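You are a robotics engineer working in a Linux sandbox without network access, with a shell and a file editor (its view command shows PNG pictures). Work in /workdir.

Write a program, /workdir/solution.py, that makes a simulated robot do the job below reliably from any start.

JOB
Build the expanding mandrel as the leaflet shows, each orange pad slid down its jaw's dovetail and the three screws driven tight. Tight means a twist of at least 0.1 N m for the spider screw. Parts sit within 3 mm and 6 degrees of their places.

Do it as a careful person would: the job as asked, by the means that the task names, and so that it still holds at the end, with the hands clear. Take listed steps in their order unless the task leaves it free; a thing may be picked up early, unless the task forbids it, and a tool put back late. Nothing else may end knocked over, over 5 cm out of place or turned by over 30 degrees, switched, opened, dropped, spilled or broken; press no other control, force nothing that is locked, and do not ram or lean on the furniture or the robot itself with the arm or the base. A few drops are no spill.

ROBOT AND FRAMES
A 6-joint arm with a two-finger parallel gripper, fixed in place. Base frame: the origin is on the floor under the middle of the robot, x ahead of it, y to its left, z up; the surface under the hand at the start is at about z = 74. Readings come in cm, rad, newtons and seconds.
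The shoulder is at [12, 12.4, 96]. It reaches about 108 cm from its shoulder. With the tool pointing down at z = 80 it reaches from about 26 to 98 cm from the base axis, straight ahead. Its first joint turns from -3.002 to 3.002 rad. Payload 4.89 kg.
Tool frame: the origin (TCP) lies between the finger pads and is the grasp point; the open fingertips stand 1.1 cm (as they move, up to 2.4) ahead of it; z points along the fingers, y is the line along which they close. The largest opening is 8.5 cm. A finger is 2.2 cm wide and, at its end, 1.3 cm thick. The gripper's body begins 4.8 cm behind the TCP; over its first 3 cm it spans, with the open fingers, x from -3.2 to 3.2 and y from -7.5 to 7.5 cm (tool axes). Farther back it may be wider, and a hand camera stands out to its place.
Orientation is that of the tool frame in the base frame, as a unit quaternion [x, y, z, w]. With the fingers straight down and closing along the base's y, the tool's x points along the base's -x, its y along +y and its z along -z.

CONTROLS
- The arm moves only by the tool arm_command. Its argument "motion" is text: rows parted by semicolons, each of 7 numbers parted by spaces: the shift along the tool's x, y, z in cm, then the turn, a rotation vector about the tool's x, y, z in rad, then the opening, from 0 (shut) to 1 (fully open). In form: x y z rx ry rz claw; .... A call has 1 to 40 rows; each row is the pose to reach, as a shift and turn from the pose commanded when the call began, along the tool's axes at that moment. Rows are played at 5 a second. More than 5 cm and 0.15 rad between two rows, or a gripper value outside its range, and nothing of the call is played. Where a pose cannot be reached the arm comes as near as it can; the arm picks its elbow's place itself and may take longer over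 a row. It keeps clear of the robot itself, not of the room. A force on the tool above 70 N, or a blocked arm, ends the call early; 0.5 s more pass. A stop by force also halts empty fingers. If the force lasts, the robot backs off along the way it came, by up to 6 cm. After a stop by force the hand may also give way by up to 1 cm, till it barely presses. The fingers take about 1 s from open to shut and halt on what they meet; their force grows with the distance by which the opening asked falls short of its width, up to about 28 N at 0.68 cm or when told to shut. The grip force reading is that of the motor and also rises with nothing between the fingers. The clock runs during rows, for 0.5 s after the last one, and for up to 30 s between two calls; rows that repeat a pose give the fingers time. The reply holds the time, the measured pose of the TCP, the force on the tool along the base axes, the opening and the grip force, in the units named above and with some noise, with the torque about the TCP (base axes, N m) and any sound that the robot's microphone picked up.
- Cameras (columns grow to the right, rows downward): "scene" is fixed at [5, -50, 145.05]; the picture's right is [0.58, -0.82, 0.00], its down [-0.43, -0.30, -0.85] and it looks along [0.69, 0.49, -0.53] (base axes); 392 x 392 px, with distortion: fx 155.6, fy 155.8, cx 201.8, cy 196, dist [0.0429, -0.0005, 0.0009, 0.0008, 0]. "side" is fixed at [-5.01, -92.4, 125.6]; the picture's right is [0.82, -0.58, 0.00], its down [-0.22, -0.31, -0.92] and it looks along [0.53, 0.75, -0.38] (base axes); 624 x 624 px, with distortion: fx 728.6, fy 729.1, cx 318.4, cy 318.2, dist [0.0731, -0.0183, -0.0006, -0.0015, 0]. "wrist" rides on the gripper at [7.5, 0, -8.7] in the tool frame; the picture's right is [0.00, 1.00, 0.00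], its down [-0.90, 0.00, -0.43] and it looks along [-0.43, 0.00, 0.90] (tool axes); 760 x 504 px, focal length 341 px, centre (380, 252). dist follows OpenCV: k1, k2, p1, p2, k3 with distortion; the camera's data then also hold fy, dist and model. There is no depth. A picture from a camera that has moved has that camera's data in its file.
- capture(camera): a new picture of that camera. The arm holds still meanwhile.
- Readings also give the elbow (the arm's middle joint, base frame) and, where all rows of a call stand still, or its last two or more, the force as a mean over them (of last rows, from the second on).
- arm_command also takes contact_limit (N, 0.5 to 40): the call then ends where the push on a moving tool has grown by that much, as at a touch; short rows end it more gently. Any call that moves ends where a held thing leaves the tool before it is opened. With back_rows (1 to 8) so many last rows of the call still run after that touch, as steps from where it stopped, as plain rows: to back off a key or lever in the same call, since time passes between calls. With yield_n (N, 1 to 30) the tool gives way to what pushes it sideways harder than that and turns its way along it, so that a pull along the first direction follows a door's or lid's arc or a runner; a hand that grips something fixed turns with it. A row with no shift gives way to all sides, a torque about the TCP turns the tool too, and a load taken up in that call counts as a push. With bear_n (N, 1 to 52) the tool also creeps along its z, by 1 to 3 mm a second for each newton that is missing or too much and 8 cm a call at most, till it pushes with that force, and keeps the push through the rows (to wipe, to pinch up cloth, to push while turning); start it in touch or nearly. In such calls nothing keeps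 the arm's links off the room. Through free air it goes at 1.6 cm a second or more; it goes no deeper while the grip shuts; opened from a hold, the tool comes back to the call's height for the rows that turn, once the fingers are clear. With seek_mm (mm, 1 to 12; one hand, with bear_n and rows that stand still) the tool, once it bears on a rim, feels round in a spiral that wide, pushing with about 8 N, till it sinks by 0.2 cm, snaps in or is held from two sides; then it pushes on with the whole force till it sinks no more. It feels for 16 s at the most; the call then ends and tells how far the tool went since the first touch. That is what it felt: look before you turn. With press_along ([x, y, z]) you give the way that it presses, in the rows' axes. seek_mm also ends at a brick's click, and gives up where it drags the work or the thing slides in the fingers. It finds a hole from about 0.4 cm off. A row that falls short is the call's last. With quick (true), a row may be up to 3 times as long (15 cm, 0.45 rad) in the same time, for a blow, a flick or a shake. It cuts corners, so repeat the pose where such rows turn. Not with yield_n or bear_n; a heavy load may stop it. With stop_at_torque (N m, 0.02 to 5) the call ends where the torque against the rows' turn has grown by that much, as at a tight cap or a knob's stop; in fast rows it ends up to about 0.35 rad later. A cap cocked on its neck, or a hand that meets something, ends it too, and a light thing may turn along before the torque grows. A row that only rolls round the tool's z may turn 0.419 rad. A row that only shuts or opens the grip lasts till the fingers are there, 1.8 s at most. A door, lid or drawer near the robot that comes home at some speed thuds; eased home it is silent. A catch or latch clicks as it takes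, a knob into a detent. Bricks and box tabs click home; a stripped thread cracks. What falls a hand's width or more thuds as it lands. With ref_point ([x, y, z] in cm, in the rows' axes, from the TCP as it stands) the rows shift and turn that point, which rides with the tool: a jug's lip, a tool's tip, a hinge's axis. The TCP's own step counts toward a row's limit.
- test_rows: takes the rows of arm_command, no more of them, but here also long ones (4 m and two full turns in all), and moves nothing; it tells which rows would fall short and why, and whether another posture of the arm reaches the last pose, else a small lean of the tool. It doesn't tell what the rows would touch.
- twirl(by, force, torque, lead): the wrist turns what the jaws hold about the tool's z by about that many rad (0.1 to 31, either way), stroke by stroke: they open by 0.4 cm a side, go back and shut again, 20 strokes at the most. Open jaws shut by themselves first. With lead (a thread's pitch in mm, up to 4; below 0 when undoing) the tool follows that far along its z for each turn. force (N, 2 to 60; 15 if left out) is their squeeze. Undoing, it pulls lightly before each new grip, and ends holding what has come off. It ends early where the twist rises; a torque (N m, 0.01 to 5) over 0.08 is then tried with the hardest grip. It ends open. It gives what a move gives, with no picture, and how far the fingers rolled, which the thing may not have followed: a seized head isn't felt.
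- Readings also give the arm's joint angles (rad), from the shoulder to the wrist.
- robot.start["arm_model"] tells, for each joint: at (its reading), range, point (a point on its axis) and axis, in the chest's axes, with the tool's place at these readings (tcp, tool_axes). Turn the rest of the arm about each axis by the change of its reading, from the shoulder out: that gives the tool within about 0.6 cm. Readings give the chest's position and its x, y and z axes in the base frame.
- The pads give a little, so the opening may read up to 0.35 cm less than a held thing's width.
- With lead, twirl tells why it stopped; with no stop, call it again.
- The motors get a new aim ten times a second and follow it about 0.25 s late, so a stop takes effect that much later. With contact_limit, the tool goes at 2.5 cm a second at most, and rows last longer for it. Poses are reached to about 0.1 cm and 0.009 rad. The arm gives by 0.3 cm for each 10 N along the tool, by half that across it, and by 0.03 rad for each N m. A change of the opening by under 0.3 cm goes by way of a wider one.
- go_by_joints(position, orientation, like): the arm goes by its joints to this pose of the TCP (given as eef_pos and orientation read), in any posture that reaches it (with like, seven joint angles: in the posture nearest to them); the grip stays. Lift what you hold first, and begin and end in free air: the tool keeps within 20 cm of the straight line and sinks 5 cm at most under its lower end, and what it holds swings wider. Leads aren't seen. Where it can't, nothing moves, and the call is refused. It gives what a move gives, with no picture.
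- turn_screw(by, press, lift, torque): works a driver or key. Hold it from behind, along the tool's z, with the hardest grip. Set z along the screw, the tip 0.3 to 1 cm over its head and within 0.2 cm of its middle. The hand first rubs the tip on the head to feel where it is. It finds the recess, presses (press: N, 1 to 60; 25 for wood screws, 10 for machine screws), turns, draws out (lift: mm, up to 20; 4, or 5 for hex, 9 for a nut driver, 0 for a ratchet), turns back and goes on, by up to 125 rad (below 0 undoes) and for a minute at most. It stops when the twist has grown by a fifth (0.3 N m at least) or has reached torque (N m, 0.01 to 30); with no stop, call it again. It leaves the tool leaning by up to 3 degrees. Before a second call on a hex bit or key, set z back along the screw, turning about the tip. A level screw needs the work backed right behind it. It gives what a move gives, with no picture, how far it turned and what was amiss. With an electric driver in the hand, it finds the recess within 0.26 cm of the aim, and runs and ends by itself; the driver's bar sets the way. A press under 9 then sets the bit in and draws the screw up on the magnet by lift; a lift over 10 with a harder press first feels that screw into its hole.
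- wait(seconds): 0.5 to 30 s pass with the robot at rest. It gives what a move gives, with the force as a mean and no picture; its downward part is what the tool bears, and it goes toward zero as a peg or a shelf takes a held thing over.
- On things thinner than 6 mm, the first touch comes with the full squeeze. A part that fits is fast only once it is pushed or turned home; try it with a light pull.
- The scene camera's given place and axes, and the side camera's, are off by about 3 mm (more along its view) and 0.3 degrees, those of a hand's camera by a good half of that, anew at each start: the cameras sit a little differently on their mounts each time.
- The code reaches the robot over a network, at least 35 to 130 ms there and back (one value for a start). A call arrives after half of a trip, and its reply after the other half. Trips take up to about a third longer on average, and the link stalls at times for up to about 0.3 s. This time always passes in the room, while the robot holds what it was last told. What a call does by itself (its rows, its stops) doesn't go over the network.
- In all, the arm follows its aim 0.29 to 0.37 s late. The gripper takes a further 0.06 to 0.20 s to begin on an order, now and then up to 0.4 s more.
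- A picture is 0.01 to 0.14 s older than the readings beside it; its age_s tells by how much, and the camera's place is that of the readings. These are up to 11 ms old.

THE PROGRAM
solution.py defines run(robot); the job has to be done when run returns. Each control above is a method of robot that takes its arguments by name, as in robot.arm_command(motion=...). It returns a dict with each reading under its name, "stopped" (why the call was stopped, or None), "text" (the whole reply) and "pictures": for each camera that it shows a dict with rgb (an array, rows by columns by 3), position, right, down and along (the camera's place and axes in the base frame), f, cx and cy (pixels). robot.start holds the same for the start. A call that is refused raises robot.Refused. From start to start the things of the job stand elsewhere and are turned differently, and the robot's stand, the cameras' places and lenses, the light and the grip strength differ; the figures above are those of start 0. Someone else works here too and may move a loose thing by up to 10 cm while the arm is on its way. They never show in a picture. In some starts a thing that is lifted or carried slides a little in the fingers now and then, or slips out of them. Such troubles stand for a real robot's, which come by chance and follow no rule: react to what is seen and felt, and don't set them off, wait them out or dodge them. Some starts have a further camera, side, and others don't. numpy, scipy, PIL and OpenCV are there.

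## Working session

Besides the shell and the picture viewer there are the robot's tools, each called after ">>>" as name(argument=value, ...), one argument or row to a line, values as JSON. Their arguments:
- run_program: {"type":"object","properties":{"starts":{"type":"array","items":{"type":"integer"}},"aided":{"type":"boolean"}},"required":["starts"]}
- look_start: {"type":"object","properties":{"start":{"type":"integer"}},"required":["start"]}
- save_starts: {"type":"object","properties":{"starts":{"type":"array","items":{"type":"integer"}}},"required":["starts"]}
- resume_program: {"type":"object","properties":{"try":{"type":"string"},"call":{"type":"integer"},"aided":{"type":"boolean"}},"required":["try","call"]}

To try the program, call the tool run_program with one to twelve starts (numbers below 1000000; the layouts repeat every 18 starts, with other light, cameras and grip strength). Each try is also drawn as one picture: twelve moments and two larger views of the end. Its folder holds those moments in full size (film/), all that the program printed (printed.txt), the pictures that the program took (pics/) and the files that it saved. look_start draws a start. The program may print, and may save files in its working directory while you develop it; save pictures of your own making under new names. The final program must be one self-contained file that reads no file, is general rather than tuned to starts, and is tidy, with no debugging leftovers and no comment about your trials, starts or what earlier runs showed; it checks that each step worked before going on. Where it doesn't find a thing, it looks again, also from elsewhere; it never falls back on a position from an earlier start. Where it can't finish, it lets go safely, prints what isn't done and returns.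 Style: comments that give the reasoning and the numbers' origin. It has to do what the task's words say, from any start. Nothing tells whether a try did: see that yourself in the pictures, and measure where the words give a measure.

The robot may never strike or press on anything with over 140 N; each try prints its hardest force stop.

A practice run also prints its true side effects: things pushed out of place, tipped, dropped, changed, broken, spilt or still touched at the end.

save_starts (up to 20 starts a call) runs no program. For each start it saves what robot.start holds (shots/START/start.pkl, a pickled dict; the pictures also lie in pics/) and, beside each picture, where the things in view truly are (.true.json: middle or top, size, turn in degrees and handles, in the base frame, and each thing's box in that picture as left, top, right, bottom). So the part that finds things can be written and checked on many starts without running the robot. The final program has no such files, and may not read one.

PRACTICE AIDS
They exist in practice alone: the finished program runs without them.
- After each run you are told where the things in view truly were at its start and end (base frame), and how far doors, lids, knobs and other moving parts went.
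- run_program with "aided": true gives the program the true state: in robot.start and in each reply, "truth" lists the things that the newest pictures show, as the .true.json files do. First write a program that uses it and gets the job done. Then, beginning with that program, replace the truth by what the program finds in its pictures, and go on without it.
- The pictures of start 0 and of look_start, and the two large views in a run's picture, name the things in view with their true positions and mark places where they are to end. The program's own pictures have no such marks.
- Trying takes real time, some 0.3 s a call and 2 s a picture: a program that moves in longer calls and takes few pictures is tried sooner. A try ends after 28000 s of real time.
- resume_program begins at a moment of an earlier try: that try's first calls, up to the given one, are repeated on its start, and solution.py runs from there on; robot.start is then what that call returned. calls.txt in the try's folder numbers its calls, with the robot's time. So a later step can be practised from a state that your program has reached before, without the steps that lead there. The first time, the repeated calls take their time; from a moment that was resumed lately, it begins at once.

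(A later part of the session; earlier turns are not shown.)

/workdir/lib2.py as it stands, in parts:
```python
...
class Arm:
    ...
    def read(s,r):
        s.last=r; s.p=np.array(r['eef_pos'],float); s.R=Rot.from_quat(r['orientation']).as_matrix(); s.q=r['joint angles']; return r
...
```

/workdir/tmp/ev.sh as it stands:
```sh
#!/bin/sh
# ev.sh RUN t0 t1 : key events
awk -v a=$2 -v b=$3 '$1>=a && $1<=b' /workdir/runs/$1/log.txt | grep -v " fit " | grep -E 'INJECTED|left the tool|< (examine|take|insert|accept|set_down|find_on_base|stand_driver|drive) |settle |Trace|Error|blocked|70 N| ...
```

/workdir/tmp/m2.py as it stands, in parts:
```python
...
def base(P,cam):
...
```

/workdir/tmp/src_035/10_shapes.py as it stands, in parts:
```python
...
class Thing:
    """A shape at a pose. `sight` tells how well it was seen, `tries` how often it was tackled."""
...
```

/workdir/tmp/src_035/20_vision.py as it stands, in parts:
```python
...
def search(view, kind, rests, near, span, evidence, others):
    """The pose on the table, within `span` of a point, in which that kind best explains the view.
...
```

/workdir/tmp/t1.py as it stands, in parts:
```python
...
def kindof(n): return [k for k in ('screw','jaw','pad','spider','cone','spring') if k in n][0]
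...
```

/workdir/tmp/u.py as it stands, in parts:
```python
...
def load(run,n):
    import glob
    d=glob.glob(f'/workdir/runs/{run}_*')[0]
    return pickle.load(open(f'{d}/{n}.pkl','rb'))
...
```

```bash
cd /workdir; cat src/30_world.py; cat tmp/t74.py; cat tmp/t72.py
```

```text
# ---------------------------------------------------------------------------------------------
# What is known of the bench
# ---------------------------------------------------------------------------------------------

PARTS = {'spring': 1, 'jaw': 6, 'pad': 6, 'cone': 1, 'spider': 1, 'screw': 3}  # in leaflet order

# For a patch of colour: the kinds that it may be, by the radius in cm of a circle that fits in.
SUSPECTS = (('grey', 'cone', 2.6, 7), ('grey', 'jaw', 0.8, 4), ('grey', 'strip', 1.1, 2.6),
            ('grey', 'screw', 0.2, 1), ('orange', 'pad', 0.5, 4), ('blue', 'spider', 0.9, 3),
            ('green', 'spring', 0.6, 2.5), ('yellow', 'driver', 1.2, 4))

DOUBTFUL = 5  # after so many vain tries, a thing may be something else that looks like a part
LEANING = pose((0, 0, 0.18), turn(0.7 * EY))  # a screw with its neck on the edge of a lug

CELLS = plane_grid(np.array([0, 0, TABLE]), 130, 261)  # a map of the bench in cells of 1 cm


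def cell_distances(point):
    """Each cell's level distance from a point."""
    return np.linalg.norm(CELLS[..., :2] - point[:2], axis=2)


def on_map(values, points):
    """The values of a map of the bench under these points."""
    return View.sample(values, points[..., :2] - CELLS[0, 0, :2] + 0.5)


def find_bench(picture):
    """The bench's warmth and middle: it is the warmest plain area of 500 cm2 within reach."""
    camera, cells = Camera(picture, camera_pose(picture)), CELLS[::3, ::3]
    cells = cells[camera.shows(cells) & (abs(np.hypot(cells[..., 0], cells[..., 1]) - 70) < 35)]
    light, warm, green = (View.sample(image, camera.project(cells))
                          for image in log_colours(picture['rgb']))
    cells, warm = (values[(light > 3.7) & (abs(green) < 0.1)] for values in (cells, warm))
    if not len(warm):
        raise Failure('the bench is not to be seen')
    area = 9 * (abs(warm - warm[:, None]) < 0.04).sum(1)
    warmest = warm[area >= min(500, area.max())].max()
    tint = warm[np.argmax(area * (abs(warm - warmest) < 0.1))]
    return tint, np.median(cells[abs(warm - tint) < 0.05], axis=0)


def largest_patch(mask):
    count, labels, stats, _ = cv2.connectedComponentsWithStats(np.uint8(mask))
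    return labels == 1 + stats[1:, cv2.CC_STAT_AREA].argmax() if count > 1 else mask


def opened(mask, size):
    """The mask without whatever is narrower than `size`."""
    return cv2.morphologyEx(np.uint8(mask), cv2.MORPH_OPEN, np.ones((size, size))) > 0


def turn_driver(views, driver, ways):
    """Its yellow body looks much alike from all sides, so chuck and bar tell how it is turned.

    Of that many turns about its length, the one is taken that has the bar's red end right.
    """
    def count(colour, points):
        return sum(view.sample(view.classes[colour], view.project(points)).sum() for view in views)

    chuck, red_end = cylinder(0.7, 9, 11.5), box(-2.9, -2.2, -0.3, 0.3, 10, 10.8)
    if driver.rest:
        end_for_end = driver.pose @ pose((0, 0, CHUCK + BIT_TO_TOP - 0.15), turn(np.pi * EX))
        driver.pose = min(driver.pose, end_for_end, key=lambda f: count('table', apply(f, chuck)))
    driver.pose = max(spins(driver.pose, ways), key=lambda f: count('orange', apply(f, red_end)))


class World:
    """The bench top, the fixed things on it, the parts that are fitted and those still loose."""

    def __init__(self):
        self.fixed, self.fitted, self.loose = {}, [], []
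        self.bare = np.zeros(CELLS.shape[:2], bool)  # cells that were seen to be bench top
        self.inset = np.zeros(CELLS.shape[:2], np.float32)  # a cell's distance from the edge
        self.sight = np.zeros(CELLS.shape[:2])  # the best px to the cm at which a cell was seen

    def things(self, but=()):
        return [t for t in (*self.fixed.values(), *self.fitted, *self.loose) if t not in but]

    def missing(self):
        known = [thing.kind for thing in self.things() if thing.tries < DOUBTFUL]
        return [kind for kind, count in {**PARTS, 'driver': 1}.items() if known.count(kind) < count]

    def add(self, thing):
        if thing.kind == 'driver' and not thing.rest:
            self.fixed['driver'] = thing
        else:
            self.loose.append(thing)

    def remove(self, thing):
        if thing in self.loose:
            self.loose.remove(thing)
        else:
            del self.fixed[thing.kind]

    def doubt(self, point, radius):
        """Count the bench round a point as not yet seen."""
        self.sight[cell_distances(point) < radius] = 0

    def room_left(self):
        """Each cell's distance from the nearest thing."""
        free = np.ones(self.bare.shape, np.uint8)
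        for thing in self.things():
            for corners in thing.shape.solids:
                cells = np.round(apply(thing.pose, corners)[:, :2] - CELLS[0, 0, :2])
                cv2.fillConvexPoly(free, cv2.convexHull(np.int32(cells)), 0)
        return cv2.distanceTransform(free, cv2.DIST_L2, 3)

    def map_bench(self, view):
        self.bare |= view.sample(view.classes['table'], view.project(CELLS)) > 0.9
        cells = np.argwhere(largest_patch(opened(self.bare, 3)))[:, ::-1]
        top = np.zeros(self.bare.shape, np.uint8)
        if len(cells):
            cv2.fillConvexPoly(top, cv2.convexHull(np.int32(cells)), 1)
        self.inset = cv2.distanceTransform(top, cv2.DIST_L2, 3)

    def evidence(self, view, colour, but=()):
        """For each pixel: 1 where it has that colour, -1 on bare bench, and -0.01 on anything else;
        but 0 off the bench and where a known thing may account for that colour."""
        on_bench = on_map(self.inset, view.on_plane(view.pixel_grid(4), TABLE)) > 1
        on_bench = cv2.resize(np.uint8(on_bench), view.free.shape[::-1]) > 0
        # Any thing may glint grey; the leaflet and the driver have many colours.
        alike = [thing for thing in self.things(but) if colour in ('grey', thing.shape.colour)
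                 or thing.kind in ('leaflet', 'driver')]
        values = np.select([view.classes[colour], view.classes['table']], [1, -1], -0.01)
        return np.float32(values * (view.free & on_bench & ~view.cover(alike, 0.25)))

    def may_lean(self, kind, point):
        """Whether this is a screw so near a lug that it may have tipped onto it."""
        lugs = [apply(self.fixed[name].pose, (0, side * y, 0)) for side in (-1, 1)
                for name, y in (('base', 11.3), ('holder', 6.5)) if name in self.fixed]
        return kind == 'screw' and any(np.linalg.norm((lug - point)[:2]) < 3.3 for lug in lugs)

    def match(self, view, kind, near, span, evidence, but=()):
        """A thing of that kind near a point and its merit, if the view bears one out."""
        by_lug = self.may_lean(kind, near)
        rests = SHAPES[kind].rests + [LEANING] * by_lug
        thing, support = search(view, kind, rests, near, span, evidence, self.things(but))
        if thing is None:
            return None, 0.0
        if kind == 'driver':
            turn_driver([view], thing, 4)
        share, against, masked, spill = agreement(view, thing, evidence)
        share += 0.25 * masked * by_lug  # against the lug, only its edges can speak for it
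        thing.sight = view.scale(thing.middle) * share * min(1.0, support + 0.3)
        merit = support + share - 2 * spill  # 1.15 or more for parts, under 1 for slivers of edges
        # Steel may mirror the bench, so clear edges make up for some of the bench's colour.
        allowed = max(0.25, support - 0.3) * (1 - masked)
        sound = merit > 1.05 and min(share, support) > 0.3 and against < allowed
        return (thing, merit - against) if sound else (None, 0.0)

    def settle(self, views, thing):
        """Fit a thing to views from several sides, as lying flat or as propped on another thing."""
        others, shape, flat, slanted = self.things([thing]), thing.shape, [], []

        def gap(guess):
            return min(guess.gap(other) for other in others)

        for view in views:
            evidence = self.evidence(view, shape.colour, [thing])
            for rest in shape.rests + [LEANING] * self.may_lean(thing.kind, thing.middle):
                guess = search(view, thing.kind, [rest], thing.middle, 0.5 + 0.5 * shape.radius,
                               evidence, others)[0]
                if guess is not None and rest is LEANING:
                    slanted.append(guess)
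                elif guess is not None:
                    flat.append((refine(views, guess, others, ON_TABLE), guess))
        flat.sort(key=lambda pair: -pair[0])
        for (_, guess), tilt in product(flat[:4], (0 * EX, EX, -EX, EY, -EY)):
            if gap(guess) < 1:
                slanted.append(guess.at(moved(guess, np.r_[0, 0, 0, 0.4 * tilt])).grounded())
        # A free fit always does a little better, so it is marked down; and it needs a prop.
        slanted = [(refine(views, guess, others, FREE) - 0.08, guess) for guess in slanted]
        propped = [(support, guess.grounded()) for support, guess in slanted
                   if abs(guess.bottom - TABLE) < 0.4 and abs(gap(guess)) < 0.3]
        best = best_guess(views, [pair for pair in flat if gap(pair[1]) > -0.3] + propped, others)
        if best is not None:
            thing.pose, thing.sight = best.pose, max(view.scale(best.middle) for view in views)
            if thing.kind == 'driver':
                turn_driver(views, thing, 4)

    def find_fixed(self, views, kind, least_radius):
        """The best match of a large thing in any of the views."""
        found = [(None, 0.0)]
        for view in views:
            evidence = self.evidence(view, SHAPES[kind].colour)
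            found += [self.match(view, kind, middle, radius, evidence)
                      for middle, radius in self.patches(view, evidence > 0, 2)
                      if radius > least_radius]
        return max(found, key=lambda match: match[1])[0]

    @staticmethod
    def patches(view, mask, limit):
        """Middle and radius of the largest circles that fit into the mask, one after another.

        The caller may clear more of the mask between two of them.
        """
        for _ in range(limit):
            depth = cv2.distanceTransform(
                cv2.morphologyEx(np.uint8(mask), cv2.MORPH_CLOSE, np.ones((3, 3))), cv2.DIST_L2, 3)
            _, px, _, pixel = cv2.minMaxLoc(depth)
            if px < 2.5:
                return
            middle = view.on_plane(np.add(pixel, 0.5), TABLE + 1.5)
            mask &= cv2.circle(np.ones(mask.shape, np.uint8), pixel, int(1.5 * px) + 1, 0, -1) > 0
            yield middle, px / view.scale(middle)

    def add_base(self, views):
        """Find the base's round plate; how it is turned is left for closer views."""
        plate = self.find_fixed(views, 'plate', 6)
        if plate is not None:
            self.fixed['base'] = Thing('base', plate.pose)
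        return plate is not None

    def turn_base(self, views):
        """Turn the base till its posts match, and then by thirds till its dark blue lugs do."""
        base = self.fixed['base']

        def edges_met(frame):
            miss, weight, *_ = all_equations(views, base.at(frame), 3.0, ())
            return weight[abs(miss) < 2].sum()

        def lug_warmth(frame):
            lugs = [apply(end, box(-0.7, 0.7, 11, 12.3, LUG, LUG)) for end in spins(frame, 2)]
            return max(np.median([view.sample(view.warm, view.project(lug)).mean()
                                  for view in views if view.shows(lug).all()] or [0])
                       for lug in lugs)

        base.pose = min(spins(max(spins(base.pose, 150)[:50], key=edges_met), 3), key=lug_warmth)

    def add_holder(self, views):
        """Find the block; the driver stands in it with its bit 0.5 cm over the bench."""
        holder = self.find_fixed(views, 'holder', 1.5)
        if holder is not None:
            self.fixed.update(holder=holder, driver=Thing('driver', shifted(holder.pose, 0.5 * UP)))
        return holder is not None

    def add_leaflet(self, views):
        """The leaflet covers the one large stretch that no view shows bare; a side is its foot."""
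        covered = ~self.bare & (self.inset > 1) & (self.room_left() > 2)
        cells = np.float32(CELLS[largest_patch(opened(covered, 4))][:, :2])
        if len(cells) < 120:
            return False
        corners = cv2.approxPolyDP(cv2.convexHull(cells), 2.5, True)[:, 0].astype(float)
        found = [(0.0, None)]
        for a, b in zip(corners, np.roll(corners, 1, 0)):
            along, length = unit(b - a), np.linalg.norm(b - a)
            back = along[::-1] * (-1, 1)
            back *= np.sign(back @ (corners.mean(0) - a))
            # Other things may hide one end of the foot, or lengthen it; the foot faces the robot.
            for foot in (a + 21 * along, b - 21 * along) * bool(length > 20 and back @ a > 0):
                leaflet = Thing('leaflet', level(*foot, TABLE, np.arctan2(back[1], back[0])))
                support = [fit(views, leaflet, reach, self.things()) for reach in (3.0, 1.5)][-1]
                found.append((support, leaflet))
        support, leaflet = max(found, key=lambda match: match[0])
        if support > 0.35:
            self.fixed.update(leaflet=leaflet, wall=Thing('wall', leaflet.pose))
        return support > 0.35

    def see(self, view):
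        """Bring the list of loose things up to date with a picture."""
        for thing in list(self.loose):
            self._review(view, thing)
        for colour in dict.fromkeys(suspect[0] for suspect in SUSPECTS):
            self._discover(view, colour)
        self.map_bench(view)
        # A cell counts as seen if a small part on it would stand out against the bare bench.
        covered = view.sample(view.cover(self.things(), 0.4), view.project(CELLS + 1.5 * UP))
        cells = (self.inset > 0) & view.shows(CELLS) & (covered == 0)
        self.sight[cells] = np.maximum(self.sight[cells], view.scale(CELLS[cells]))

    def _review(self, view, thing):
        """Forget a thing that has gone; measure it again if this view is clearly better."""
        if not view.shows(thing.middle):
            return
        evidence = self.evidence(view, thing.shape.colour, [thing])
        share, against, _, _ = agreement(view, thing, evidence)
        scale = view.scale(thing.middle)
        seems_gone = against > 0.35 and scale > 0.4 * thing.sight
        if seems_gone or scale * share > 1.35 * thing.sight:
            better = self.match(view, thing.kind, thing.middle, 1.0, evidence, [thing])[0]
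            if better is not None and (seems_gone or better.sight > thing.sight):
                thing.pose, thing.sight = better.pose, better.sight
            elif seems_gone:
                self.loose.remove(thing)

    def _discover(self, view, colour):
        evidence = self.evidence(view, colour)
        mask = evidence > 0
        for middle, radius in self.patches(view, mask, 12):
            found = [self.match(view, kind, middle, 0.5 + 0.6 * SHAPES[kind].radius, evidence)
                     for shade, kind, low, high in SUSPECTS
                     if shade == colour and low < radius < high and view.scale(middle) > 6]
            thing = max(found, key=lambda match: match[1], default=(None,))[0]
            if thing is not None and self._admit(thing):
                evidence = self.evidence(view, colour)
                mask &= evidence > 0

    def _admit(self, thing):
        """Two things can't share a place: the larger or the better seen one is believed."""
        rivals = [other for other in self.things() if thing.gap(other) < -0.4
                  or thing.shape.clearance(apply(inverse(thing.pose), [other.middle]))[0] < 0]
        if any(other not in self.loose
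               or other.sight * other.shape.radius > thing.sight * thing.shape.radius
               for other in rivals):
            return False
        self.loose = [other for other in self.loose if other not in rivals] + [thing]
        return True


exec(open('t12.py').read())
from collections import Counter
for run,t0,t1,X in [('035_start227',1800,1834,(65.9,21.9)),('033_start139',1255,1273,(28.4,72.1))]:
    n=pics(run,t0,t1)[-1]; v=P(run,n); j=J(v); w=j.world
    s=[t for t in w.loose if t.kind=='screw' and np.linalg.norm(t.middle[:2]-X)<4][0]
    print(run,s.middle,distance(pose(s.middle),w.fixed['base'].pose),s.pose[:3,2])
    others=Room(j.arm,w.things([s])); itself=Room(j.arm,[s]); R=[]
    for g in grasps(s,False,0,0):
        r=others.way_down(g.tool,g.opening,-.3)
        if r>-.3: R.append((round(r,2),round(itself.way_down(g.tool,g.opening,0),2),g.width,round(g.opening,1),round(tool_angles(g.tool)[1],1),g))
    R.sort(key=lambda r:-r[0]); print(len(R),[tuple(map(float,r[:5])) for r in R[:5]])
    for r in [r for r in R if r[1]>=.1][:2]:
        for rest in (0,1):
            sp=j.spots('screw',rest,s.middle); tool=sp[0]@inverse(r[5].held.pose)
            print(tuple(map(float,r[:5])),rest,len(sp),best_place(others,r[5],sp,AMPLE) is not None,'%.3f %.2f floor %.2f'%(tool[2,1],tool[2,2],over_floor(tool,hand_shape(round(release_gap(r[5]),1)),TABLE)))
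exec(open('t12.py').read())
def pairs_of(run,ns):
    allp={n:pickle.load(open(f'../runs/{run}/p{n:03d}.pkl','rb'))['tool'] for n in range(1,max(ns)+1)}
    return [(min((m for m in allp if m<min(ns)),key=lambda m:np.abs(allp[m]-allp[n]).sum()+1e-4*m),n) for n in ns]
def setup(run,ns):
    pairs=pairs_of(run,ns); A=[P(run,p) for p,q in pairs]; B=[P(run,q) for p,q in pairs]; j=J(B[0]); w=j.world
    for a in A: a.correct(B[0].d['error'])
    E=[changes(a,b)*~b.cover(w.fitted[len(a.d['world']['fitted']):],.3) for a,b in zip(A,B)]
    return pairs,A,B,E,j
if __name__=='__main__':
    run=sys.argv[1]; pairs,A,B,E,j=setup(run,list(map(int,sys.argv[2:]))); w=j.world; base=w.fixed['base']; print(pairs,base.middle)
    ims=[]
    for b,e in zip(B,E):
        px=b.project(base.middle-3*UP); r=19*b.scale(base.middle); M=np.float32([[150/r,0,150-px[0]*150/r],[0,150/r,150-px[1]*150/r]])
        ims.append(np.vstack([cv2.warpAffine(im,M,(300,300)) for im in (b.picture['rgb'],np.uint8(np.dstack([e*160+90]*3)))]))
    cv2.imwrite('a.png',np.hstack(ims)[...,::-1])
    h=Hull('jaw',list(zip(B,E)),base,[base]+w.fitted); print(h.peak,h.is_empty,[(t['centre'],t['tilt']) for t in B[0].d['truth'] if np.linalg.norm(t['centre']-base.middle)<16])
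```

```bash
cd /workdir; cat tmp/t12.py; cat src/dev.py; cat tmp/inject3.py; cat tmp/t49.py
```

```text
exec(open('t1.py').read())
import re
def pics(run,t0,t1): return [int(l.split()[2]) for l in open(glob.glob(f'/workdir/runs/{run}/log.txt')[0]) if ' pic ' in l and t0<=float(l.split()[0])<=t1]
class FakeRobot:
    start=pickle.load(open('/workdir/shots/0/start.pkl','rb'))
def J(v):
    j=Job(FakeRobot); j.world=Wd(v); j.arm.aim=j.arm.tool=v.d['tool']; j.arm.gap=j.arm.opening=v.d['gap']; j.driver_home='holder' in j.world.fixed and shifted(j.world.fixed['holder'].pose,.5*UP); return j


# ======================= DEV HOOKS (not in the final program) =======================
import pickle as _pk, time as _tm, traceback as _tb
np.set_printoptions(suppress=True, precision=2, linewidth=200)
_LOG = open('log.txt', 'w'); _S = {'n': 0, 'depth': 0, 'job': None, 'truth': None}
def _log(*a):
    j = _S['job']; print('%5.0f' % (j.arm.reply['t'] if j else 0), ' ' * _S['depth'], *a, file=_LOG, flush=True)
def _yaw(p): return np.degrees(np.arctan2(p[1, 0], p[0, 0]))
def _fmt(x):
    if isinstance(x, Thing): return '<%s %s y%.1f r%d s%.0f>' % (x.kind, x.pose[:3, 3], _yaw(x.pose), x.rest, x.sight)
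    if isinstance(x, Plan): return 'Plan(%s cost%.1f open%.1f pitch%.1f)' % (x.thing.kind, x.grasp.cost, x.grasp.opening, tool_angles(x.grasp.tool)[1])
    if isinstance(x, np.ndarray) and x.shape == (4, 4): return '%s' % x[:3, 3]
    if isinstance(x, View): return 'pic%d' % x.n
    if isinstance(x, (bool, np.bool_, str, float, int, type(None))): return '%.2f' % x if isinstance(x, float) else str(x)
    return '.'
def _wrap(cls, name, before=True):
    f = getattr(cls, name)
    def g(self, *a, **k):
        if before: _log('>', name, *map(_fmt, a))
        _S['depth'] += 1
        try: r = f(self, *a, **k)
        finally: _S['depth'] -= 1
        _log('<', name, *([] if before else map(_fmt, a)), '=', _fmt(r)); return r
    setattr(cls, name, g)
for _n in ('try_part', 'search_bench', 'plan_detour', 'set_down', 'recover', 'drive', 'stand_driver', 'check_block', 'clear_base', 'find_on_base'): _wrap(Job, _n)
for _n in ('examine', 'take', 'is_in_place', 'insert', 'confirm', 'press_home', 'find_recess', 'accept'): _wrap(Job, _n, False)
def _state(w): return {'fixed': [(k, t.pose.copy()) for k, t in w.fixed.items()], 'fitted': [(t.kind, t.pose.copy()) for t in w.fitted],
                       'loose': [(t.kind, t.pose.copy(), t.rest, t.sight) for t in w.loose], 'bare': np.packbits(w.bare)}
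def _picture(self):
    r = self.robot.capture(camera='wrist'); p = r['pictures']['wrist']; _S['n'] += 1; _S['truth'] = r.get('truth')
    if self.tint is None: self.tint = find_bench(p)[0]; _log('tint', self.tint)
    _pk.dump({'picture': dict(p, rgb=cv2.imencode('.png', p['rgb'])[1]), 'truth': r.get('truth'), 'gap': self.arm.gap, 'tool': self.arm.tool, 'error': self.mount_error, 'tint': self.tint, 'world': _state(self.world),
              'held': self.held and (self.held.held.kind, self.held.held.pose)}, open('p%03d.pkl' % _S['n'], 'wb'))
    v = View(p, self.tint, self.free_pixels(self.arm.gap), self.mount_error); v.n = _S['n']; _log('pic', v.n, self.arm.tool[:3, 3], np.array(tool_angles(self.arm.tool))); return v
Job.picture = _picture
_play = Arm.play
_LIMIT = 2400
def _p(self, poses, **o):
    if self.reply['t'] - self.robot.start['t'] > _LIMIT: raise RuntimeError('dev time limit')
    r = _play(self, poses, **o); rep = self.reply
    extra = [l for l in rep['text'].split('\n') if 'reach' in l or 'sound' in l or 'heard' in l]
    if not r or extra: _log('stop', self.tool[:3, 3], 'goal', poses[-1][:3, 3], rep['contact_force'], 'gap', self.gap, (rep['stopped'] or '')[:(22 if "row's line" in (rep['stopped'] or '') else 150)], extra or '')
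    return r
Arm.play = _p
_drive = Arm.drive
def _d(self, *a):
    r = _drive(self, *a); _log('drove', self.tool[:3, 3], self.reply['contact_force'], self.reply['ft_torque'], self.reply['stopped'], [l for l in self.reply['text'].split('\n') if 'sound' in l or 'heard' in l]); return r
Arm.drive = _d
_see = World.see
def _s(self, view):
    old = {id(t): _fmt(t) for t in self.loose}; t0 = _tm.process_time(); _see(self, view); new = {id(t): _fmt(t) for t in self.loose}
    _log('see %.1fs' % (_tm.process_time() - t0), *['+' + s for k, s in new.items() if k not in old], *['-' + s for k, s in old.items() if k not in new])
World.see = _s
_fit = fit
def fit(view, thing, *a, **k):
    import sys
    p = thing.pose; r = _fit(view, thing, *a, **k); who = sys._getframe(1).f_code.co_name
    if who not in ('search', '<listcomp>', 'refine'): _log('fit', who, _fmt(thing), 'moved', thing.pose[:3, 3] - p[:3, 3], '%.1fdeg' % np.degrees(angle_between(p, thing.pose)), 'sup %.2f' % r)
    return r
_pm = plan_move
def plan_move(arm, things, thing, *a):
    t0 = _tm.process_time(); r = _pm(arm, things, thing, *a); _log('plan', _fmt(thing), _fmt(r), '%.1fs' % (_tm.process_time() - t0)); return r
_ff = Job.find_fixtures
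def _f(self):
    _ff(self); _log('fixtures', self.mount_error * (1, 1, 1, 1e3, 1e3, 1e3), *map(_fmt, self.world.fixed.values()))
Job.find_fixtures = _f
_route = Room.route
def _r(self, *a):
    t0 = _tm.process_time(); r = _route(self, *a); dt = _tm.process_time() - t0
    if r is None or dt > 1.5: _log('route', a[0][:3, 3], a[1][:3, 3], r and len(r), '%.1fs' % dt)
    return r
Room.route = _r
_init = Job.__init__
def _i(self, robot): _init(self, robot); _S['job'] = self
Job.__init__ = _i
_run = run
def run(robot):
    try: _run(robot)
    except Exception: _log(_tb.format_exc()); print(_tb.format_exc()[-600:])
    j = _S['job']; _log('end cpu %.0f' % _tm.process_time(), j.mount_error * (1, 1, 1, 1e3, 1e3, 1e3), *map(_fmt, j.world.things())); _LOG.close()
_ms = World.settle
def _m(self, views, t):
    t0 = _tm.process_time(); t.sight = 0; r = _ms(self, views, t); _log('settle', t.sight > 0, _fmt(t), 'tilt %.0f' % np.degrees(np.arccos(min(1, t.pose[2, 2]))), t.middle, '%.0fs' % (_tm.process_time() - t0),
        [(x['centre'], x['tilt'], x['yaw']) for x in _S['truth'] or [] if np.linalg.norm(np.array(x['centre']) - t.middle) < 3]); return r
World.settle = _m

# dev only: let go of carried things low over the base, to exercise the recovery
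_LIMIT = 2600
_rng = None
_carry = Job.carry
def _c(self, place):
    global _rng
    if _rng is None:
        _rng = np.random.default_rng(int(abs(self.robot.start['eef_pos'][0] * 1000) + abs(self.world.fixed['base'].pose[0, 3] * 100)))
        _S['drops'] = set(_rng.choice(np.arange(2, 14), 3, replace=False)); _S['lifts'] = 0; _log('INJECT at', sorted(_S['drops']))
    goal = _carry(self, place); base = self.world.fixed['base']
    if goal is not None and distance(place, base.pose) < 10:
        _S['lifts'] += 1
        if _S['lifts'] in _S['drops']:
            room = self.airspace()
            for _ in range(40):
                d = np.r_[_rng.uniform(-3.5, 3.5, 2), _rng.uniform(-0.5, 2.5)]; to = shifted(self.arm.aim, d)
                if np.hypot(*d[:2]) > 1 and distance(to, base.pose) < 8.5 and all(room.clearance(shifted(self.arm.aim, d * k / 4), self.held.width + 1.2, self.held.held) > 0.4 for k in range(1, 5)):
                    self.arm.slide(to, 0.8); break
            self.arm.grip(self.held.width + 1.2); _log('stop', self.arm.tool[:3, 3], 'INJECTED left the tool', self.held.held.kind)
            self.arm.rise(3); raise Stopped('injected')
    return goal
Job.carry = _c
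exec(open('t12.py').read())
import ast,os
C=[]
for f in sorted(glob.glob('/workdir/runs/031*/log.txt')):
    for l in open(f):
        if 'PAIRS' in l:
            m=re.search(r'PAIRS (\w+) (\[.*?\]) (\[.*\])',l); C.append((f.split('/')[-2],m.group(1),ast.literal_eval(m.group(2))))
for i in map(int,sys.argv[1:]):
    run,kind,pairs=C[i]; t0=time.time()
    A=[P(run,p) for p,q in pairs]; B=[P(run,q) for p,q in pairs]; j=J(B[0]); w=j.world; base=w.fixed['base']; others=[base]+w.fitted
    for a in A: a.correct(B[0].d['error'])
    E=[changes(a,b)*~b.cover(w.fitted[len(a.d['world']['fitted']):],.3) for a,b in zip(A,B)]
    h=Hull(kind,list(zip(B,E)),base,others)
    if h.is_empty: print(i,kind,'empty'); continue
    G=h.guesses(); t=best_guess(B,[(refine(B,g,others,FREE),g) for g in G],others)
    if t is None: print(i,kind,'none',h.peak); continue
    w.fixed[kind]=t; t1=time.time(); p=j.plan_aside(t)
    print(i,run,kind,len(G),'%.0fs'%(t1-t0),[(t['centre'],t['tilt'],t['yaw']) for t in B[-1].d['truth'] if kindof(t['name'])==kind and np.linalg.norm(t['centre']-h.peak)<3],t.middle.round(1),'tilt %.0f'%np.degrees(np.arccos(t.pose[2,2])),'yaw %.0f'%yawof(t),'r%.1f'%distance(pose(t.middle),base.pose),'plan',p and (round(p.grasp.cost,1),p.grasp.width,Thing(kind,p.places[0]).rest),'%.0fs'%(time.time()-t1))
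```

```bash
cd /workdir; sed -n 20,97p src/00_head.py; grep -n "class Thing" -A75 src/10_shapes.py
```

```text
TABLE = 74.0  # height of the work surface, as the task gives it
EX, EY, UP = np.eye(3)


class Failure(Exception):
    """A step that can't be finished."""


# ---------------------------------------------------------------------------------------------
# Poses
# ---------------------------------------------------------------------------------------------

def unit(v):
    return v / (np.linalg.norm(v, axis=-1, keepdims=True) + 1e-12)


def wrap(angle):
    return (angle + np.pi) % (2 * np.pi) - np.pi


def turn(vector):
    """The matrix of a rotation vector."""
    return cv2.Rodrigues(np.asarray(vector, float))[0]


def turn_vector(matrix):
    return Rotation.from_matrix(matrix).as_rotvec()


def pose(position=(0, 0, 0), axes=np.eye(3)):
    matrix = np.eye(4)
    matrix[:3, :3], matrix[:3, 3] = axes, position
    return matrix


def level(x, y, z, yaw=0.0):
    """The pose at a point that is turned about the vertical alone."""
    return pose((x, y, z), turn(yaw * UP))


def spins(frame, count):
    """Copies of a pose, evenly turned round its own z axis."""
    return [frame @ level(0, 0, 0, 2 * np.pi * k / count) for k in range(count)]


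def shifted(frame, shift):
    return pose(frame[:3, 3] + shift, frame[:3, :3])


def inverse(frame):
    return pose(-frame[:3, :3].T @ frame[:3, 3], frame[:3, :3].T)


def apply(frame, points):
    return np.asarray(points, float) @ frame[:3, :3].T + frame[:3, 3]


def distance(a, b):
    """The level distance between the origins of two poses."""
    return np.linalg.norm(a[:2, 3] - b[:2, 3])


def tool_axes(yaw, pitch=0.0):
    """Fingers down with the camera toward `yaw`; `pitch` swings them away from the camera."""
    return turn(yaw * UP) @ np.diag([1.0, -1.0, -1.0]) @ turn(-pitch * EY)


def tool_angles(frame):
    """The yaw and pitch of a tool pose whose fingers close along a level line."""
    yaw = np.arctan2(frame[0, 1], -frame[1, 1])
    return yaw, np.arctan2(-frame[:2, 2] @ (np.cos(yaw), np.sin(yaw)), -frame[2, 2])


def angle_between(a, b):
    """By how much two poses are turned against each other."""
    return np.arccos(np.clip((np.trace(a[:3, :3].T @ b[:3, :3]) - 1) / 2, -1, 1))


208:class Thing:
209-    """A shape at a pose. `sight` tells how well it was seen, `tries` how often it was tackled."""
210-
211-    def __init__(self, kind, frame, shape=None):
212-        self.kind, self.pose, self.shape = kind, frame, shape or SHAPES[kind]
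213-        self.sight, self.tries = 0.0, 0
214-
215-    @property
216-    def middle(self):
217-        return apply(self.pose, self.shape.middle)
218-
219-    @property
220-    def bottom(self):
221-        return apply(self.pose, self.shape.corners)[:, 2].min()
222-
223-    @property
224-    def rest(self):
225-        """The number of the way in which it lies; 0 is upright."""
226-        return np.argmax([rest[2, :3] @ self.pose[2, :3] - 0.3 * (k == 0)
227-                          for k, rest in enumerate(self.shape.rests)])
228-
229-    def at(self, frame):
230-        return Thing(self.kind, frame, self.shape)
231-
232-    def grounded(self):
233-        """A copy that is raised or lowered till it touches the bench."""
234-        return self.at(shifted(self.pose, (TABLE - self.bottom) * UP))
235-
236-    def gap(self, other):
237-        """How near it comes to another thing; negative if it reaches into it."""
238-        points = apply(inverse(other.pose) @ self.pose, self.shape.skeleton)
239-        return other.shape.clearance(points).min()
240-
241-    def cast(self, origin, rays):
242-        return self.shape.cast(apply(inverse(self.pose), origin), rays @ self.pose[:3, :3])
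243-
244-    def shows_colour(self, plane):
245-        """Which of these planes (-1: none) are sure to show the colour of the shape."""
246-        rise = self.shape.planes[:, :3] @ self.pose[2, :3]
247-        return (plane >= 0) & (plane < self.shape.first_vague) & (
248-            (rise[plane] > 0.9) | (not self.shape.shiny))
249-
250-
251-def hidden(things, eye, points):
252-    """Which of the points lie behind one of the things, as seen from the eye."""
253-    rays, behind = points - eye, np.zeros(len(points), bool)
254-    directions = unit(rays)
255-    for thing in things:
256-        toward = thing.middle - eye
257-        near = toward @ toward - (directions @ toward) ** 2 < thing.shape.radius ** 2
258-        if near.any():
259-            behind[near] |= thing.cast(eye, rays[near])[0] < 0.996
260-    return behind
261-
262-
```

```bash
cd /workdir/tmp; OMP_NUM_THREADS=1 python3 t72.py 035_start219 19 20 21 22 23; cat ed.py
```

```text
[(6, 19), (7, 20), (8, 21), (9, 22), (15, 23)] [60.416 28.748 79.35 ]
[70.872 28.216 76.246] False [([60.8, 41.0, 75.7], 0), ([54.5, 31.8, 78.4], 84), ([47.2, 31.3, 75.7], 0), ([49.5, 38.9, 75.7], 0), ([56.9, 14.9, 76.1], 0), ([55.3, 41.4, 75.7], 0), ([60.4, 28.7, 77.5], 0), ([49.9, 26.0, 74.9], 0)]
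def sub(f,a,b,n=1):
    f='/workdir/src/'+f; s=open(f).read(); assert s.count(a)>=1,(f,a); open(f,'w').write(s.replace(a,b) if n==0 else s.replace(a,b,n))
def between(f,a,b,new):
    f='/workdir/src/'+f; s=open(f).read(); i=s.index(a); j=s.index(b,i) if b else len(s); open(f,'w').write(s[:i]+new+s[j:])
```

View /workdir/tmp/a.png

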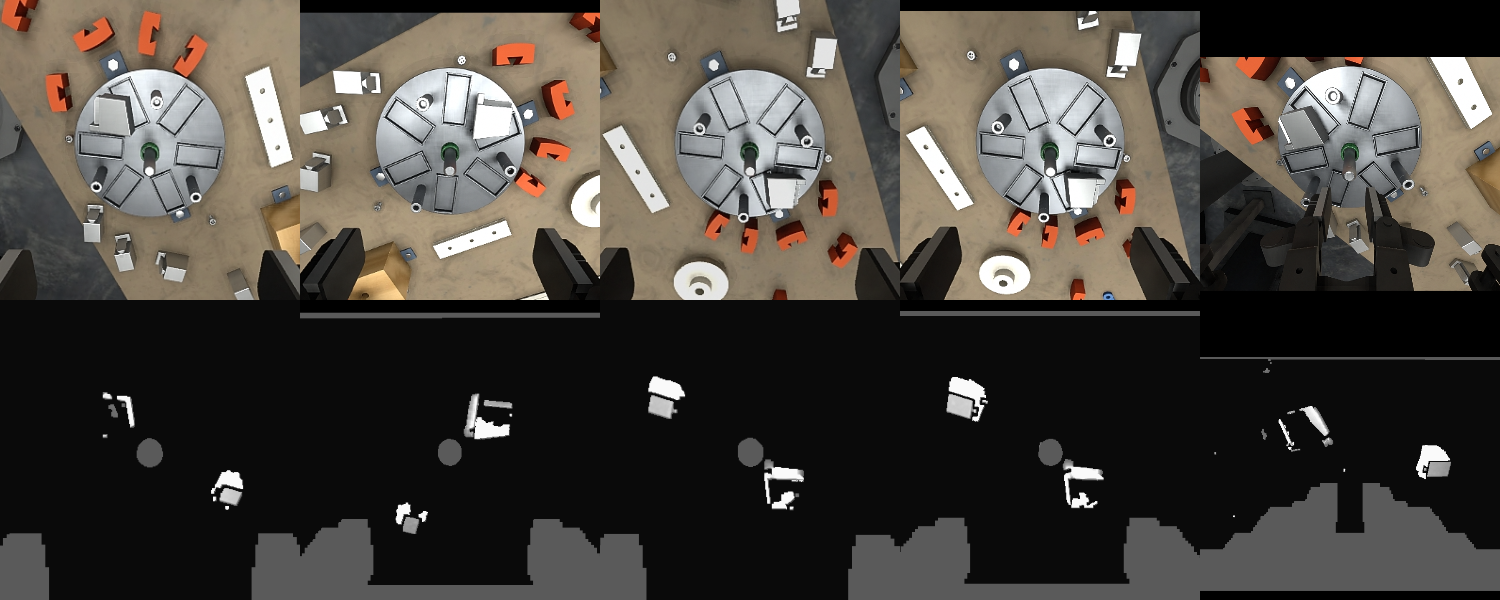

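```bash
cd /workdir/tmp; cat t1.py | head -40; cat > t75.py <<'EOF'
exec(open('t12.py').read())
import ast,os
# collect stray-search cases: (run, kind, pairs, close pics)
C=[]
for f in sorted(glob.glob('/workdir/runs/031*/log.txt')):
    for l in open(f):
        if 'PAIRS' in l:
            m=re.search(r'PAIRS (\w+) (\[.*?\]) (\[.*\])',l); C.append((f.split('/')[-2],m.group(1),ast.literal_eval(m.group(2)),[]))
for f in sorted(glob.glob('/workdir/runs/03[2-5]*/log.txt')):
    run=f.split('/')[-2]; cur=None; tools={}; recs=[]
    L=open(f).read().split('\n')
    for l in L:
        if '> find_on_base' in l: cur=(l.split()[-1],[])
        elif ' pic ' in l:
            n=int(l.split()[2]); key=np.array([float(x) for x in re.findall(r'-?\d+\.\d*',l.split('pic')[1])])
            if cur: cur[1].append((n,key))
            else: tools[n]=key
        elif '< find_on_base' in l and cur:
            pairs=[];close=[]
            for n,key in cur[1]:
                m=min(tools,key=lambda m:np.abs(tools[m]-key).sum()-1e-5*m)
                if np.abs(tools[m]-key).sum()<0.3 and not close and len(pairs)<6: pairs.append((m,n))
                else: close.append(n)
            if pairs: C.append((run,cur[0],pairs,close))
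            cur=None
out=[]
for run,kind,pairs,close in C:
    T={}
    for p,q in pairs:
        d=pickle.load(open(f'../runs/{run}/p{q:03d}.pkl','rb'))
        for t in d['truth'] or []:
            if kindof(t['name'])==kind: T[tuple(t['centre'])]=t
    w=d['world']; base=dict(w['fixed'])['base']
    known=[Thing(k,p).middle for k,p in w['fitted'] if k==kind]+[Thing(x[0],x[1]).middle for x in w['loose'] if x[0]==kind]
    stray=[t for c,t in T.items() if all(np.linalg.norm(np.array(c)-k)>1.5 for k in known)]
    stray.sort(key=lambda t:np.linalg.norm(np.array(t['centre'])[:2]-base[:2,3]))
    s=stray[0] if stray else None
    out.append((run,kind,pairs,close,s))
    print(len(out)-1,run,kind,len(pairs),len(close),s and (s['centre'],s['tilt'],'r%.1f'%np.linalg.norm(np.array(s['centre'])[:2]-base[:2,3])))
pickle.dump(out,open('strays.pkl','wb'))
EOF
OMP_NUM_THREADS=1 python3 t75.py | cut -c1-90 | awk '{ $2=substr($2,1,3) substr($2,10); print}' | column -c 200
```

```text
import sys,time,glob; sys.path.insert(0,'/workdir/tmp')
from u import L,sheet,pic
import pickle
src=''.join(open(f).read() for f in sorted(glob.glob('/workdir/src/[0-8]*.py'))); t0=time.time(); exec(compile(src,'sol','exec'))
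np.set_printoptions(suppress=True,precision=3,linewidth=200)
H0=np.array([-.048,.157,.33,.0035,-.001,.0015])
MOUNT=pose((7.5,0,-8.75),np.column_stack([(0,1,0),(-.9028,0,-.4301),(-.4301,0,.9028)]))
_F={}
def mkview(p,err=np.zeros(6),gap=8.5,tint=None):
    if gap not in _F: _F[gap]=Camera(p,MOUNT).unhidden(Thing('hand',pose(),shape=hand_shape(gap)))
    return View(p,find_bench(p)[0] if tint is None else tint,_F[gap],err)
def draw(v,things,X=None,half=None,size=400,others=(),mask=False):
    rgb=v.rgb.copy()
    if mask: rgb[~v.free]=rgb[~v.free]*.7+(0,0,70)
    if X is None: s=1; o=np.zeros(2); im=np.ascontiguousarray(rgb.clip(0,255).astype('u1'))
    else:
        u=v.project(np.array(X,float)); half*=v.scale(np.array(X,float)); s=size/(2*half); o=u-half
        im=cv2.warpAffine(rgb,np.array([[s,0,(.5-o[0])*s-.5],[0,s,(.5-o[1])*s-.5]]),(size,size),flags=cv2.INTER_CUBIC).clip(0,255).astype('u1')
    for t in things:
        P,n,sure=seen_edges(v,t,others)
        for q,k in zip((v.project(P)-o)*s-.5,sure): cv2.circle(im,(int(q[0]*16),int(q[1]*16)),18 if s>1 else 9,(0,255,0) if k else (255,0,255),-1,cv2.LINE_AA,4)
        if X is None and len(P) and t.kind in ('screw','strip','cone'): cv2.putText(im,t.kind+str(t.rest),tuple(int(a) for a in v.project(t.middle)+8),0,.4,(255,255,0))
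    return im
def yawof(t): return np.degrees(np.arctan2(t.pose[1,0],t.pose[0,0]))
def kindof(n): return [k for k in ('screw','jaw','pad','spider','cone','spring') if k in n][0]
def compare(w,T):
    out=[]; used=[]; E=[]
    for t in T:
        k=kindof(t['name']); c=np.array(t['centre'][:2]); C=[x for x in w.loose if x.kind==k]
        m=min(C,key=lambda x:np.linalg.norm(x.pose[:2,3]-c),default=None); d=np.linalg.norm(m.pose[:2,3]-c) if m else 99
        if d>2.5: out.append(f'MISS {k} {c}'); continue
        used.append(m)
        dy=abs(np.degrees(wrap(np.radians(yawof(m)-t['yaw'])))) if k in('jaw','pad') else 0
        if k!='spider': E.append((d,dy))
        if k!='spider' and (d>.35 or dy>5) or (m.rest>0)!=(t['tilt']>20): out.append(f'BAD {k} {c} d{d:.2f} y{dy:.0f} rest{m.rest} tilt{t["tilt"]}')
    out+=[f'extra {x.kind} {x.pose[:2,3].round(1)} r{x.rest} s{x.sight:.0f}' for x in w.loose if x not in used and x.kind!='strip']
    return np.median(E,0).round(2),out
def P(run,n,err=None):
    d=pickle.load(open(glob.glob(f'/workdir/runs/{run}/p{n:03d}.pkl')[0],'rb')); p=d['picture']; p['rgb']=cv2.imdecode(p['rgb'],1)
    v=mkview(p,d['error'] if err is None else err,round(min(d["gap"],8.5),1),d.get("tint")); v.d=d; return vbash: column: command not found
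```

```bash
cd /workdir/tmp; OMP_NUM_THREADS=1 python3 t75.py > strays.txt; wc -l strays.txt; python3 - <<'EOF'
import re
L=open('/workdir/tmp/strays.txt').read().strip().split('\n')
o=[]
for l in L:
    p=l.split(); m=re.search(r"'r([\d.]+)'",l)
    o.append(f"{p[0]}:{p[1][1:3]}/{p[1][9:]}{p[2][:3]}{'r'+m.group(1) if m else '-'}")
print(' '.join(o))
EOF
```

```text
91 strays.txt
0:31/55sprr2.0 1:31/55jawr24.9 2:31/55jawr12.9 3:31/55jawr12.9 4:31/55jawr4.6 5:31/56jawr12.4 6:31/56jawr12.4 7:31/56jawr12.4 8:31/56jawr12.4 9:31/56jawr6.8 10:31/57jawr8.7 11:31/57jawr3.5 12:31/57jawr3.5 13:31/57padr13.6 14:31/57padr22.2 15:31/60padr15.0 16:31/60padr15.0 17:31/60padr12.6 18:31/60padr12.6 19:31/60padr15.0 20:31/67padr20.7 21:31/67padr12.9 22:31/67padr15.8 23:31/67padr95.8 24:31/67conr16.8 25:31/73padr14.0 26:31/73conr19.7 27:31/73spir7.7 28:31/73scrr3.6 29:31/73scrr3.6 30:32/110jawr31.2 31:32/115jawr40.1 32:32/115jawr20.2 33:32/115jawr20.3 34:32/115conr25.7 35:33/132jawr13.3 36:33/135padr12.9 37:33/137jawr6.3 38:33/137jawr6.3 39:33/138jawr18.7 40:33/138jawr9.6 41:33/141jawr22.3 42:33/141jawr22.3 43:33/141padr12.8 44:33/142sprr21.6 45:33/142jawr20.7 46:33/142padr13.9 47:33/142conr20.9 48:33/143jawr19.3 49:33/145jawr42.1 50:34/200jawr13.2 51:34/202jawr24.2 52:34/204jawr12.7 53:34/204jawr13.1 54:34/208jawr14.7 55:34/208jawr25.5 56:34/208jawr25.5 57:34/208scrr22.0 58:34/208scrr22.0 59:34/210jawr18.6 60:34/212jawr17.6 61:34/212jawr17.9 62:34/212jawr28.0 63:34/213padr42.5 64:34/213spir41.9 65:34/215scrr35.8 66:34/216jawr19.4 67:34/217jawr28.1 68:34/217padr12.9 69:34/217padr20.6 70:34/217padr20.6 71:34/217conr24.5 72:35/219jawr7.4 73:35/221jawr7.2 74:35/221jawr6.1 75:35/221jawr4.3 76:35/223jawr4.8 77:35/223jawr6.5 78:35/225jawr3.9 79:35/225padr14.7 80:35/225padr14.0 81:35/225padr14.0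 82:35/227jawr8.7 83:35/227jawr6.4 84:35/227jawr6.4 85:35/227jawr26.0 86:35/230jawr8.0 87:35/230padr24.2 88:35/232jawr94.4 89:35/234jawr19.2 90:35/234padr13.1
```

```bash
cd /workdir/tmp; cat ev2.sh; grep -n "find_on_base\|INJECT\|Stopped\|end cpu" ../runs/035_start224/log.txt | cut -c1-150 | head -20; awk '$1>=515 && $1<=640' ../runs/035_start224/log.txt | grep -v " fit \| see " | cut -c1-130 | head -50
```

```text
#!/bin/sh
/workdir/tmp/ev.sh $1 $2 $3 130 | grep -v -E 'accept.*True$|plan <.*Plan|examine.*True' | sed -E 's/\[ ?([-0-9]+)\.[0-9]* +([-0-9]+)\.[0-9]* +([-0-9]+)\.[0-9]* *\]/[\1 \2 \3]/g; s/Plan\(//g; s/ open[0-9.]+//g; s/ y[-0-9.]+//g; s/ [0-9.]+s$//; s/goal.*//' | awk '{k=$0; sub(/^ *[0-9]+/,"",k); if(k!=p) printf "%s;", $0; p=k}' | cut -c1-${4:-3000}; echo
46:  118    INJECT at [np.int64(3), np.int64(8), np.int64(9)]
78:  213    stop [60.4  22.25 88.65] INJECTED left the tool jaw
83:  217    > find_on_base jaw
93:  262    < find_on_base = <jaw [61.63 20.33 78.05] y-97.7 r1 s0>
191:  518    stop [64.72 34.81 86.41] INJECTED left the tool jaw
196:  522    > find_on_base jaw
206:  561    < find_on_base = None
469: 1320  end cpu 378 [-0.07  0.04  0.03  2.9   2.58 -0.11] <base [60.49 28.68 74.  ] y-135.0 r0 s0> <holder [85.94 24.4  74.  ] y45.1 r0 s2> <driver
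  518    stop [64.72 34.81 86.41] INJECTED left the tool jaw
  520  > recover
  522  < recover = None
  522  > try_part jaw
  522   > clear_base jaw
  522    > find_on_base jaw
  526     pic 53 [61.07 28.44 89.23] [2.64 0.01]
  528     pic 54 [55.98 33.3  90.97] [2.36 0.  ]
  530     pic 55 [63.07 25.72 90.74] [2.35 0.35]
  533     pic 56 [64.28 29.75 90.62] [-2.88  0.35]
  536     pic 57 [58.58 22.59 91.05] [-1.83  0.  ]
  539     pic 58 [54.07 27.28 91.01] [-2.87 -0.  ]
  548     pic 59 [71.45 39.6  91.36] [-2.88  0.  ]
  552     pic 60 [70.3  39.74 91.16] [-1.31  0.  ]
  561     pic 61 [70.05 38.38 91.2 ] [ 0.79 -0.  ]
  561    < find_on_base = None
  561   < clear_base = None
  561  < try_part = None
  561  > try_part jaw
  561   > search_bench . .
  588    pic 62 [75.82 46.43 96.99] [ 0.79 -0.  ]
  598    pic 63 [75.73 42.28 97.18] [-0.78 -0.  ]
  604    pic 64 [47.65 39.97 97.41] [-0.79 -0.  ]
  608    pic 65 [77.15 13.11 97.15] [-0.79  0.  ]
  616    pic 66 [82.25 36.92 94.83] [2.88 0.35]
  621    pic 67 [43.11 84.72 94.41] [-2.88  0.35]
  627    pic 68 [49.93 17.72 97.26] [-2.88  0.  ]
  631    pic 69 [91.63 -3.25 97.23] [-1.31 -0.  ]
  640    pic 70 [31.9  77.96 97.31] [-1.31 -0.  ]
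```

```bash
cd /workdir/tmp; sed -i 's/np.abs(tools\[m\]-key).sum()<0.3/np.abs(tools[m]-key).sum()<0.7/' t75.py; OMP_NUM_THREADS=1 python3 t75.py > strays.txt; wc -l strays.txt; python3 - <<'EOF'
import re
L=open('/workdir/tmp/strays.txt').read().strip().split('\n')
o=[]
for l in L:
    p=l.split(); m=re.search(r"'r([\d.]+)'",l)
    if m and float(m.group(1))<12.5 or '224' in l: o.append(f"{p[0]}:{p[1][1:3]}/{p[1][9:]}{p[2][:3]}{'r'+m.group(1) if m else '-'}n{p[3]}+{p[4]}")
print(' '.join(o))
EOF
grep -c "> find_on_base" ../runs/03[2-5]*/log.txt | awk -F: '{s+=$2} END {print s}'; awk '$1>=217 && $1<=262' ../runs/035_start224/log.txt | grep pic; grep " pic " ../runs/035_start224/log.txt | head -20 | tail -15
```

```text
136 strays.txt
0:31/55sprr2.0n4+0 4:31/55jawr4.6n4+0 5:31/56jawr12.4n6+0 6:31/56jawr12.4n6+0 7:31/56jawr12.4n6+0 8:31/56jawr12.4n6+0 9:31/56jawr6.8n6+0 10:31/57jawr8.7n6+0 11:31/57jawr3.5n6+0 12:31/57jawr3.5n6+0 27:31/73spir7.7n6+0 28:31/73scrr3.6n6+0 29:31/73scrr3.6n6+0 44:33/137jawr6.3n6+3 45:33/137jawr6.3n4+5 46:33/137jawr6.3n6+3 47:33/137jawr6.3n6+3 50:33/138jawr9.6n6+3 93:34/213jawr8.4n6+3 109:35/219jawr6.7n5+3 110:35/219jawr6.7n6+3 111:35/219jawr5.9n6+3 112:35/219jawr7.4n5+4 113:35/219jawr7.4n5+4 114:35/221jawr7.2n5+3 115:35/221jawr6.1n6+3 116:35/221jawr4.3n6+3 117:35/223jawr4.8n6+3 118:35/223jawr6.5n6+3 120:35/224jawr15.7n6+3 121:35/225jawr3.9n6+3 125:35/227jawr8.7n6+3 126:35/227jawr6.4n6+3 127:35/227jawr6.4n6+3 129:35/230jawr6.3n2+7 130:35/230jawr8.0n1+8 133:35/234jawr12.4n6+3
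113
  220     pic 27 [ 57.15  32.32 108.89] [2.33 0.01]
  224     pic 28 [62.09 29.91 99.92] [ 0.76 -0.  ]
  233     pic 29 [ 63.99  25.31 109.06] [-0.81 -0.  ]
  236     pic 30 [ 59.43  27.68 100.05] [-2.39 -0.  ]
  240     pic 31 [61.16 28.44 89.06] [ 2.63 -0.  ]
  242     pic 32 [56.2  33.2  90.81] [2.35 0.01]
  249     pic 33 [63.63 18.67 90.95] [2.36 0.  ]
  253     pic 34 [62.54 18.59 91.13] [0.78 0.  ]
  262     pic 35 [62.46 19.72 91.11] [-0.79 -0.  ]
   27  pic 6 [ 33.98  68.43 118.1 ] [-1.32 -0.1 ]
   30  pic 7 [ 34.31  68.45 117.87] [-2.6 -0.1]
   33  pic 8 [ 61.28  49.19 117.76] [-3.05 -0.1 ]
   36  pic 9 [ 77.09  20.15 118.17] [ 2.78 -0.1 ]
   39  pic 10 [ 78.92 -12.62 118.09] [ 2.33 -0.1 ]
   45  pic 11 [ 57.5   32.25 109.29] [2.33 0.  ]
   49  pic 12 [62.08 29.87 99.97] [ 0.76 -0.  ]
   59  pic 13 [ 63.9   25.26 109.08] [-0.81 -0.  ]
   62  pic 14 [ 59.38  27.66 100.02] [-2.39 -0.  ]
   72  pic 15 [80.28 18.55 97.09] [-2.38  0.35]
   76  pic 16 [77.12 33.92 93.44] [2.33 0.7 ]
   96   pic 17 [67.14 60.59 97.13] [2.33 0.  ]
  101   pic 18 [30.89 62.93 97.11] [1.8 0. ]
  106    pic 19 [74.85 14.28 86.65] [ 1.8 -0. ]
  110     pic 20 [74.52 15.2  81.77] [ 2.36 -0.  ]
```

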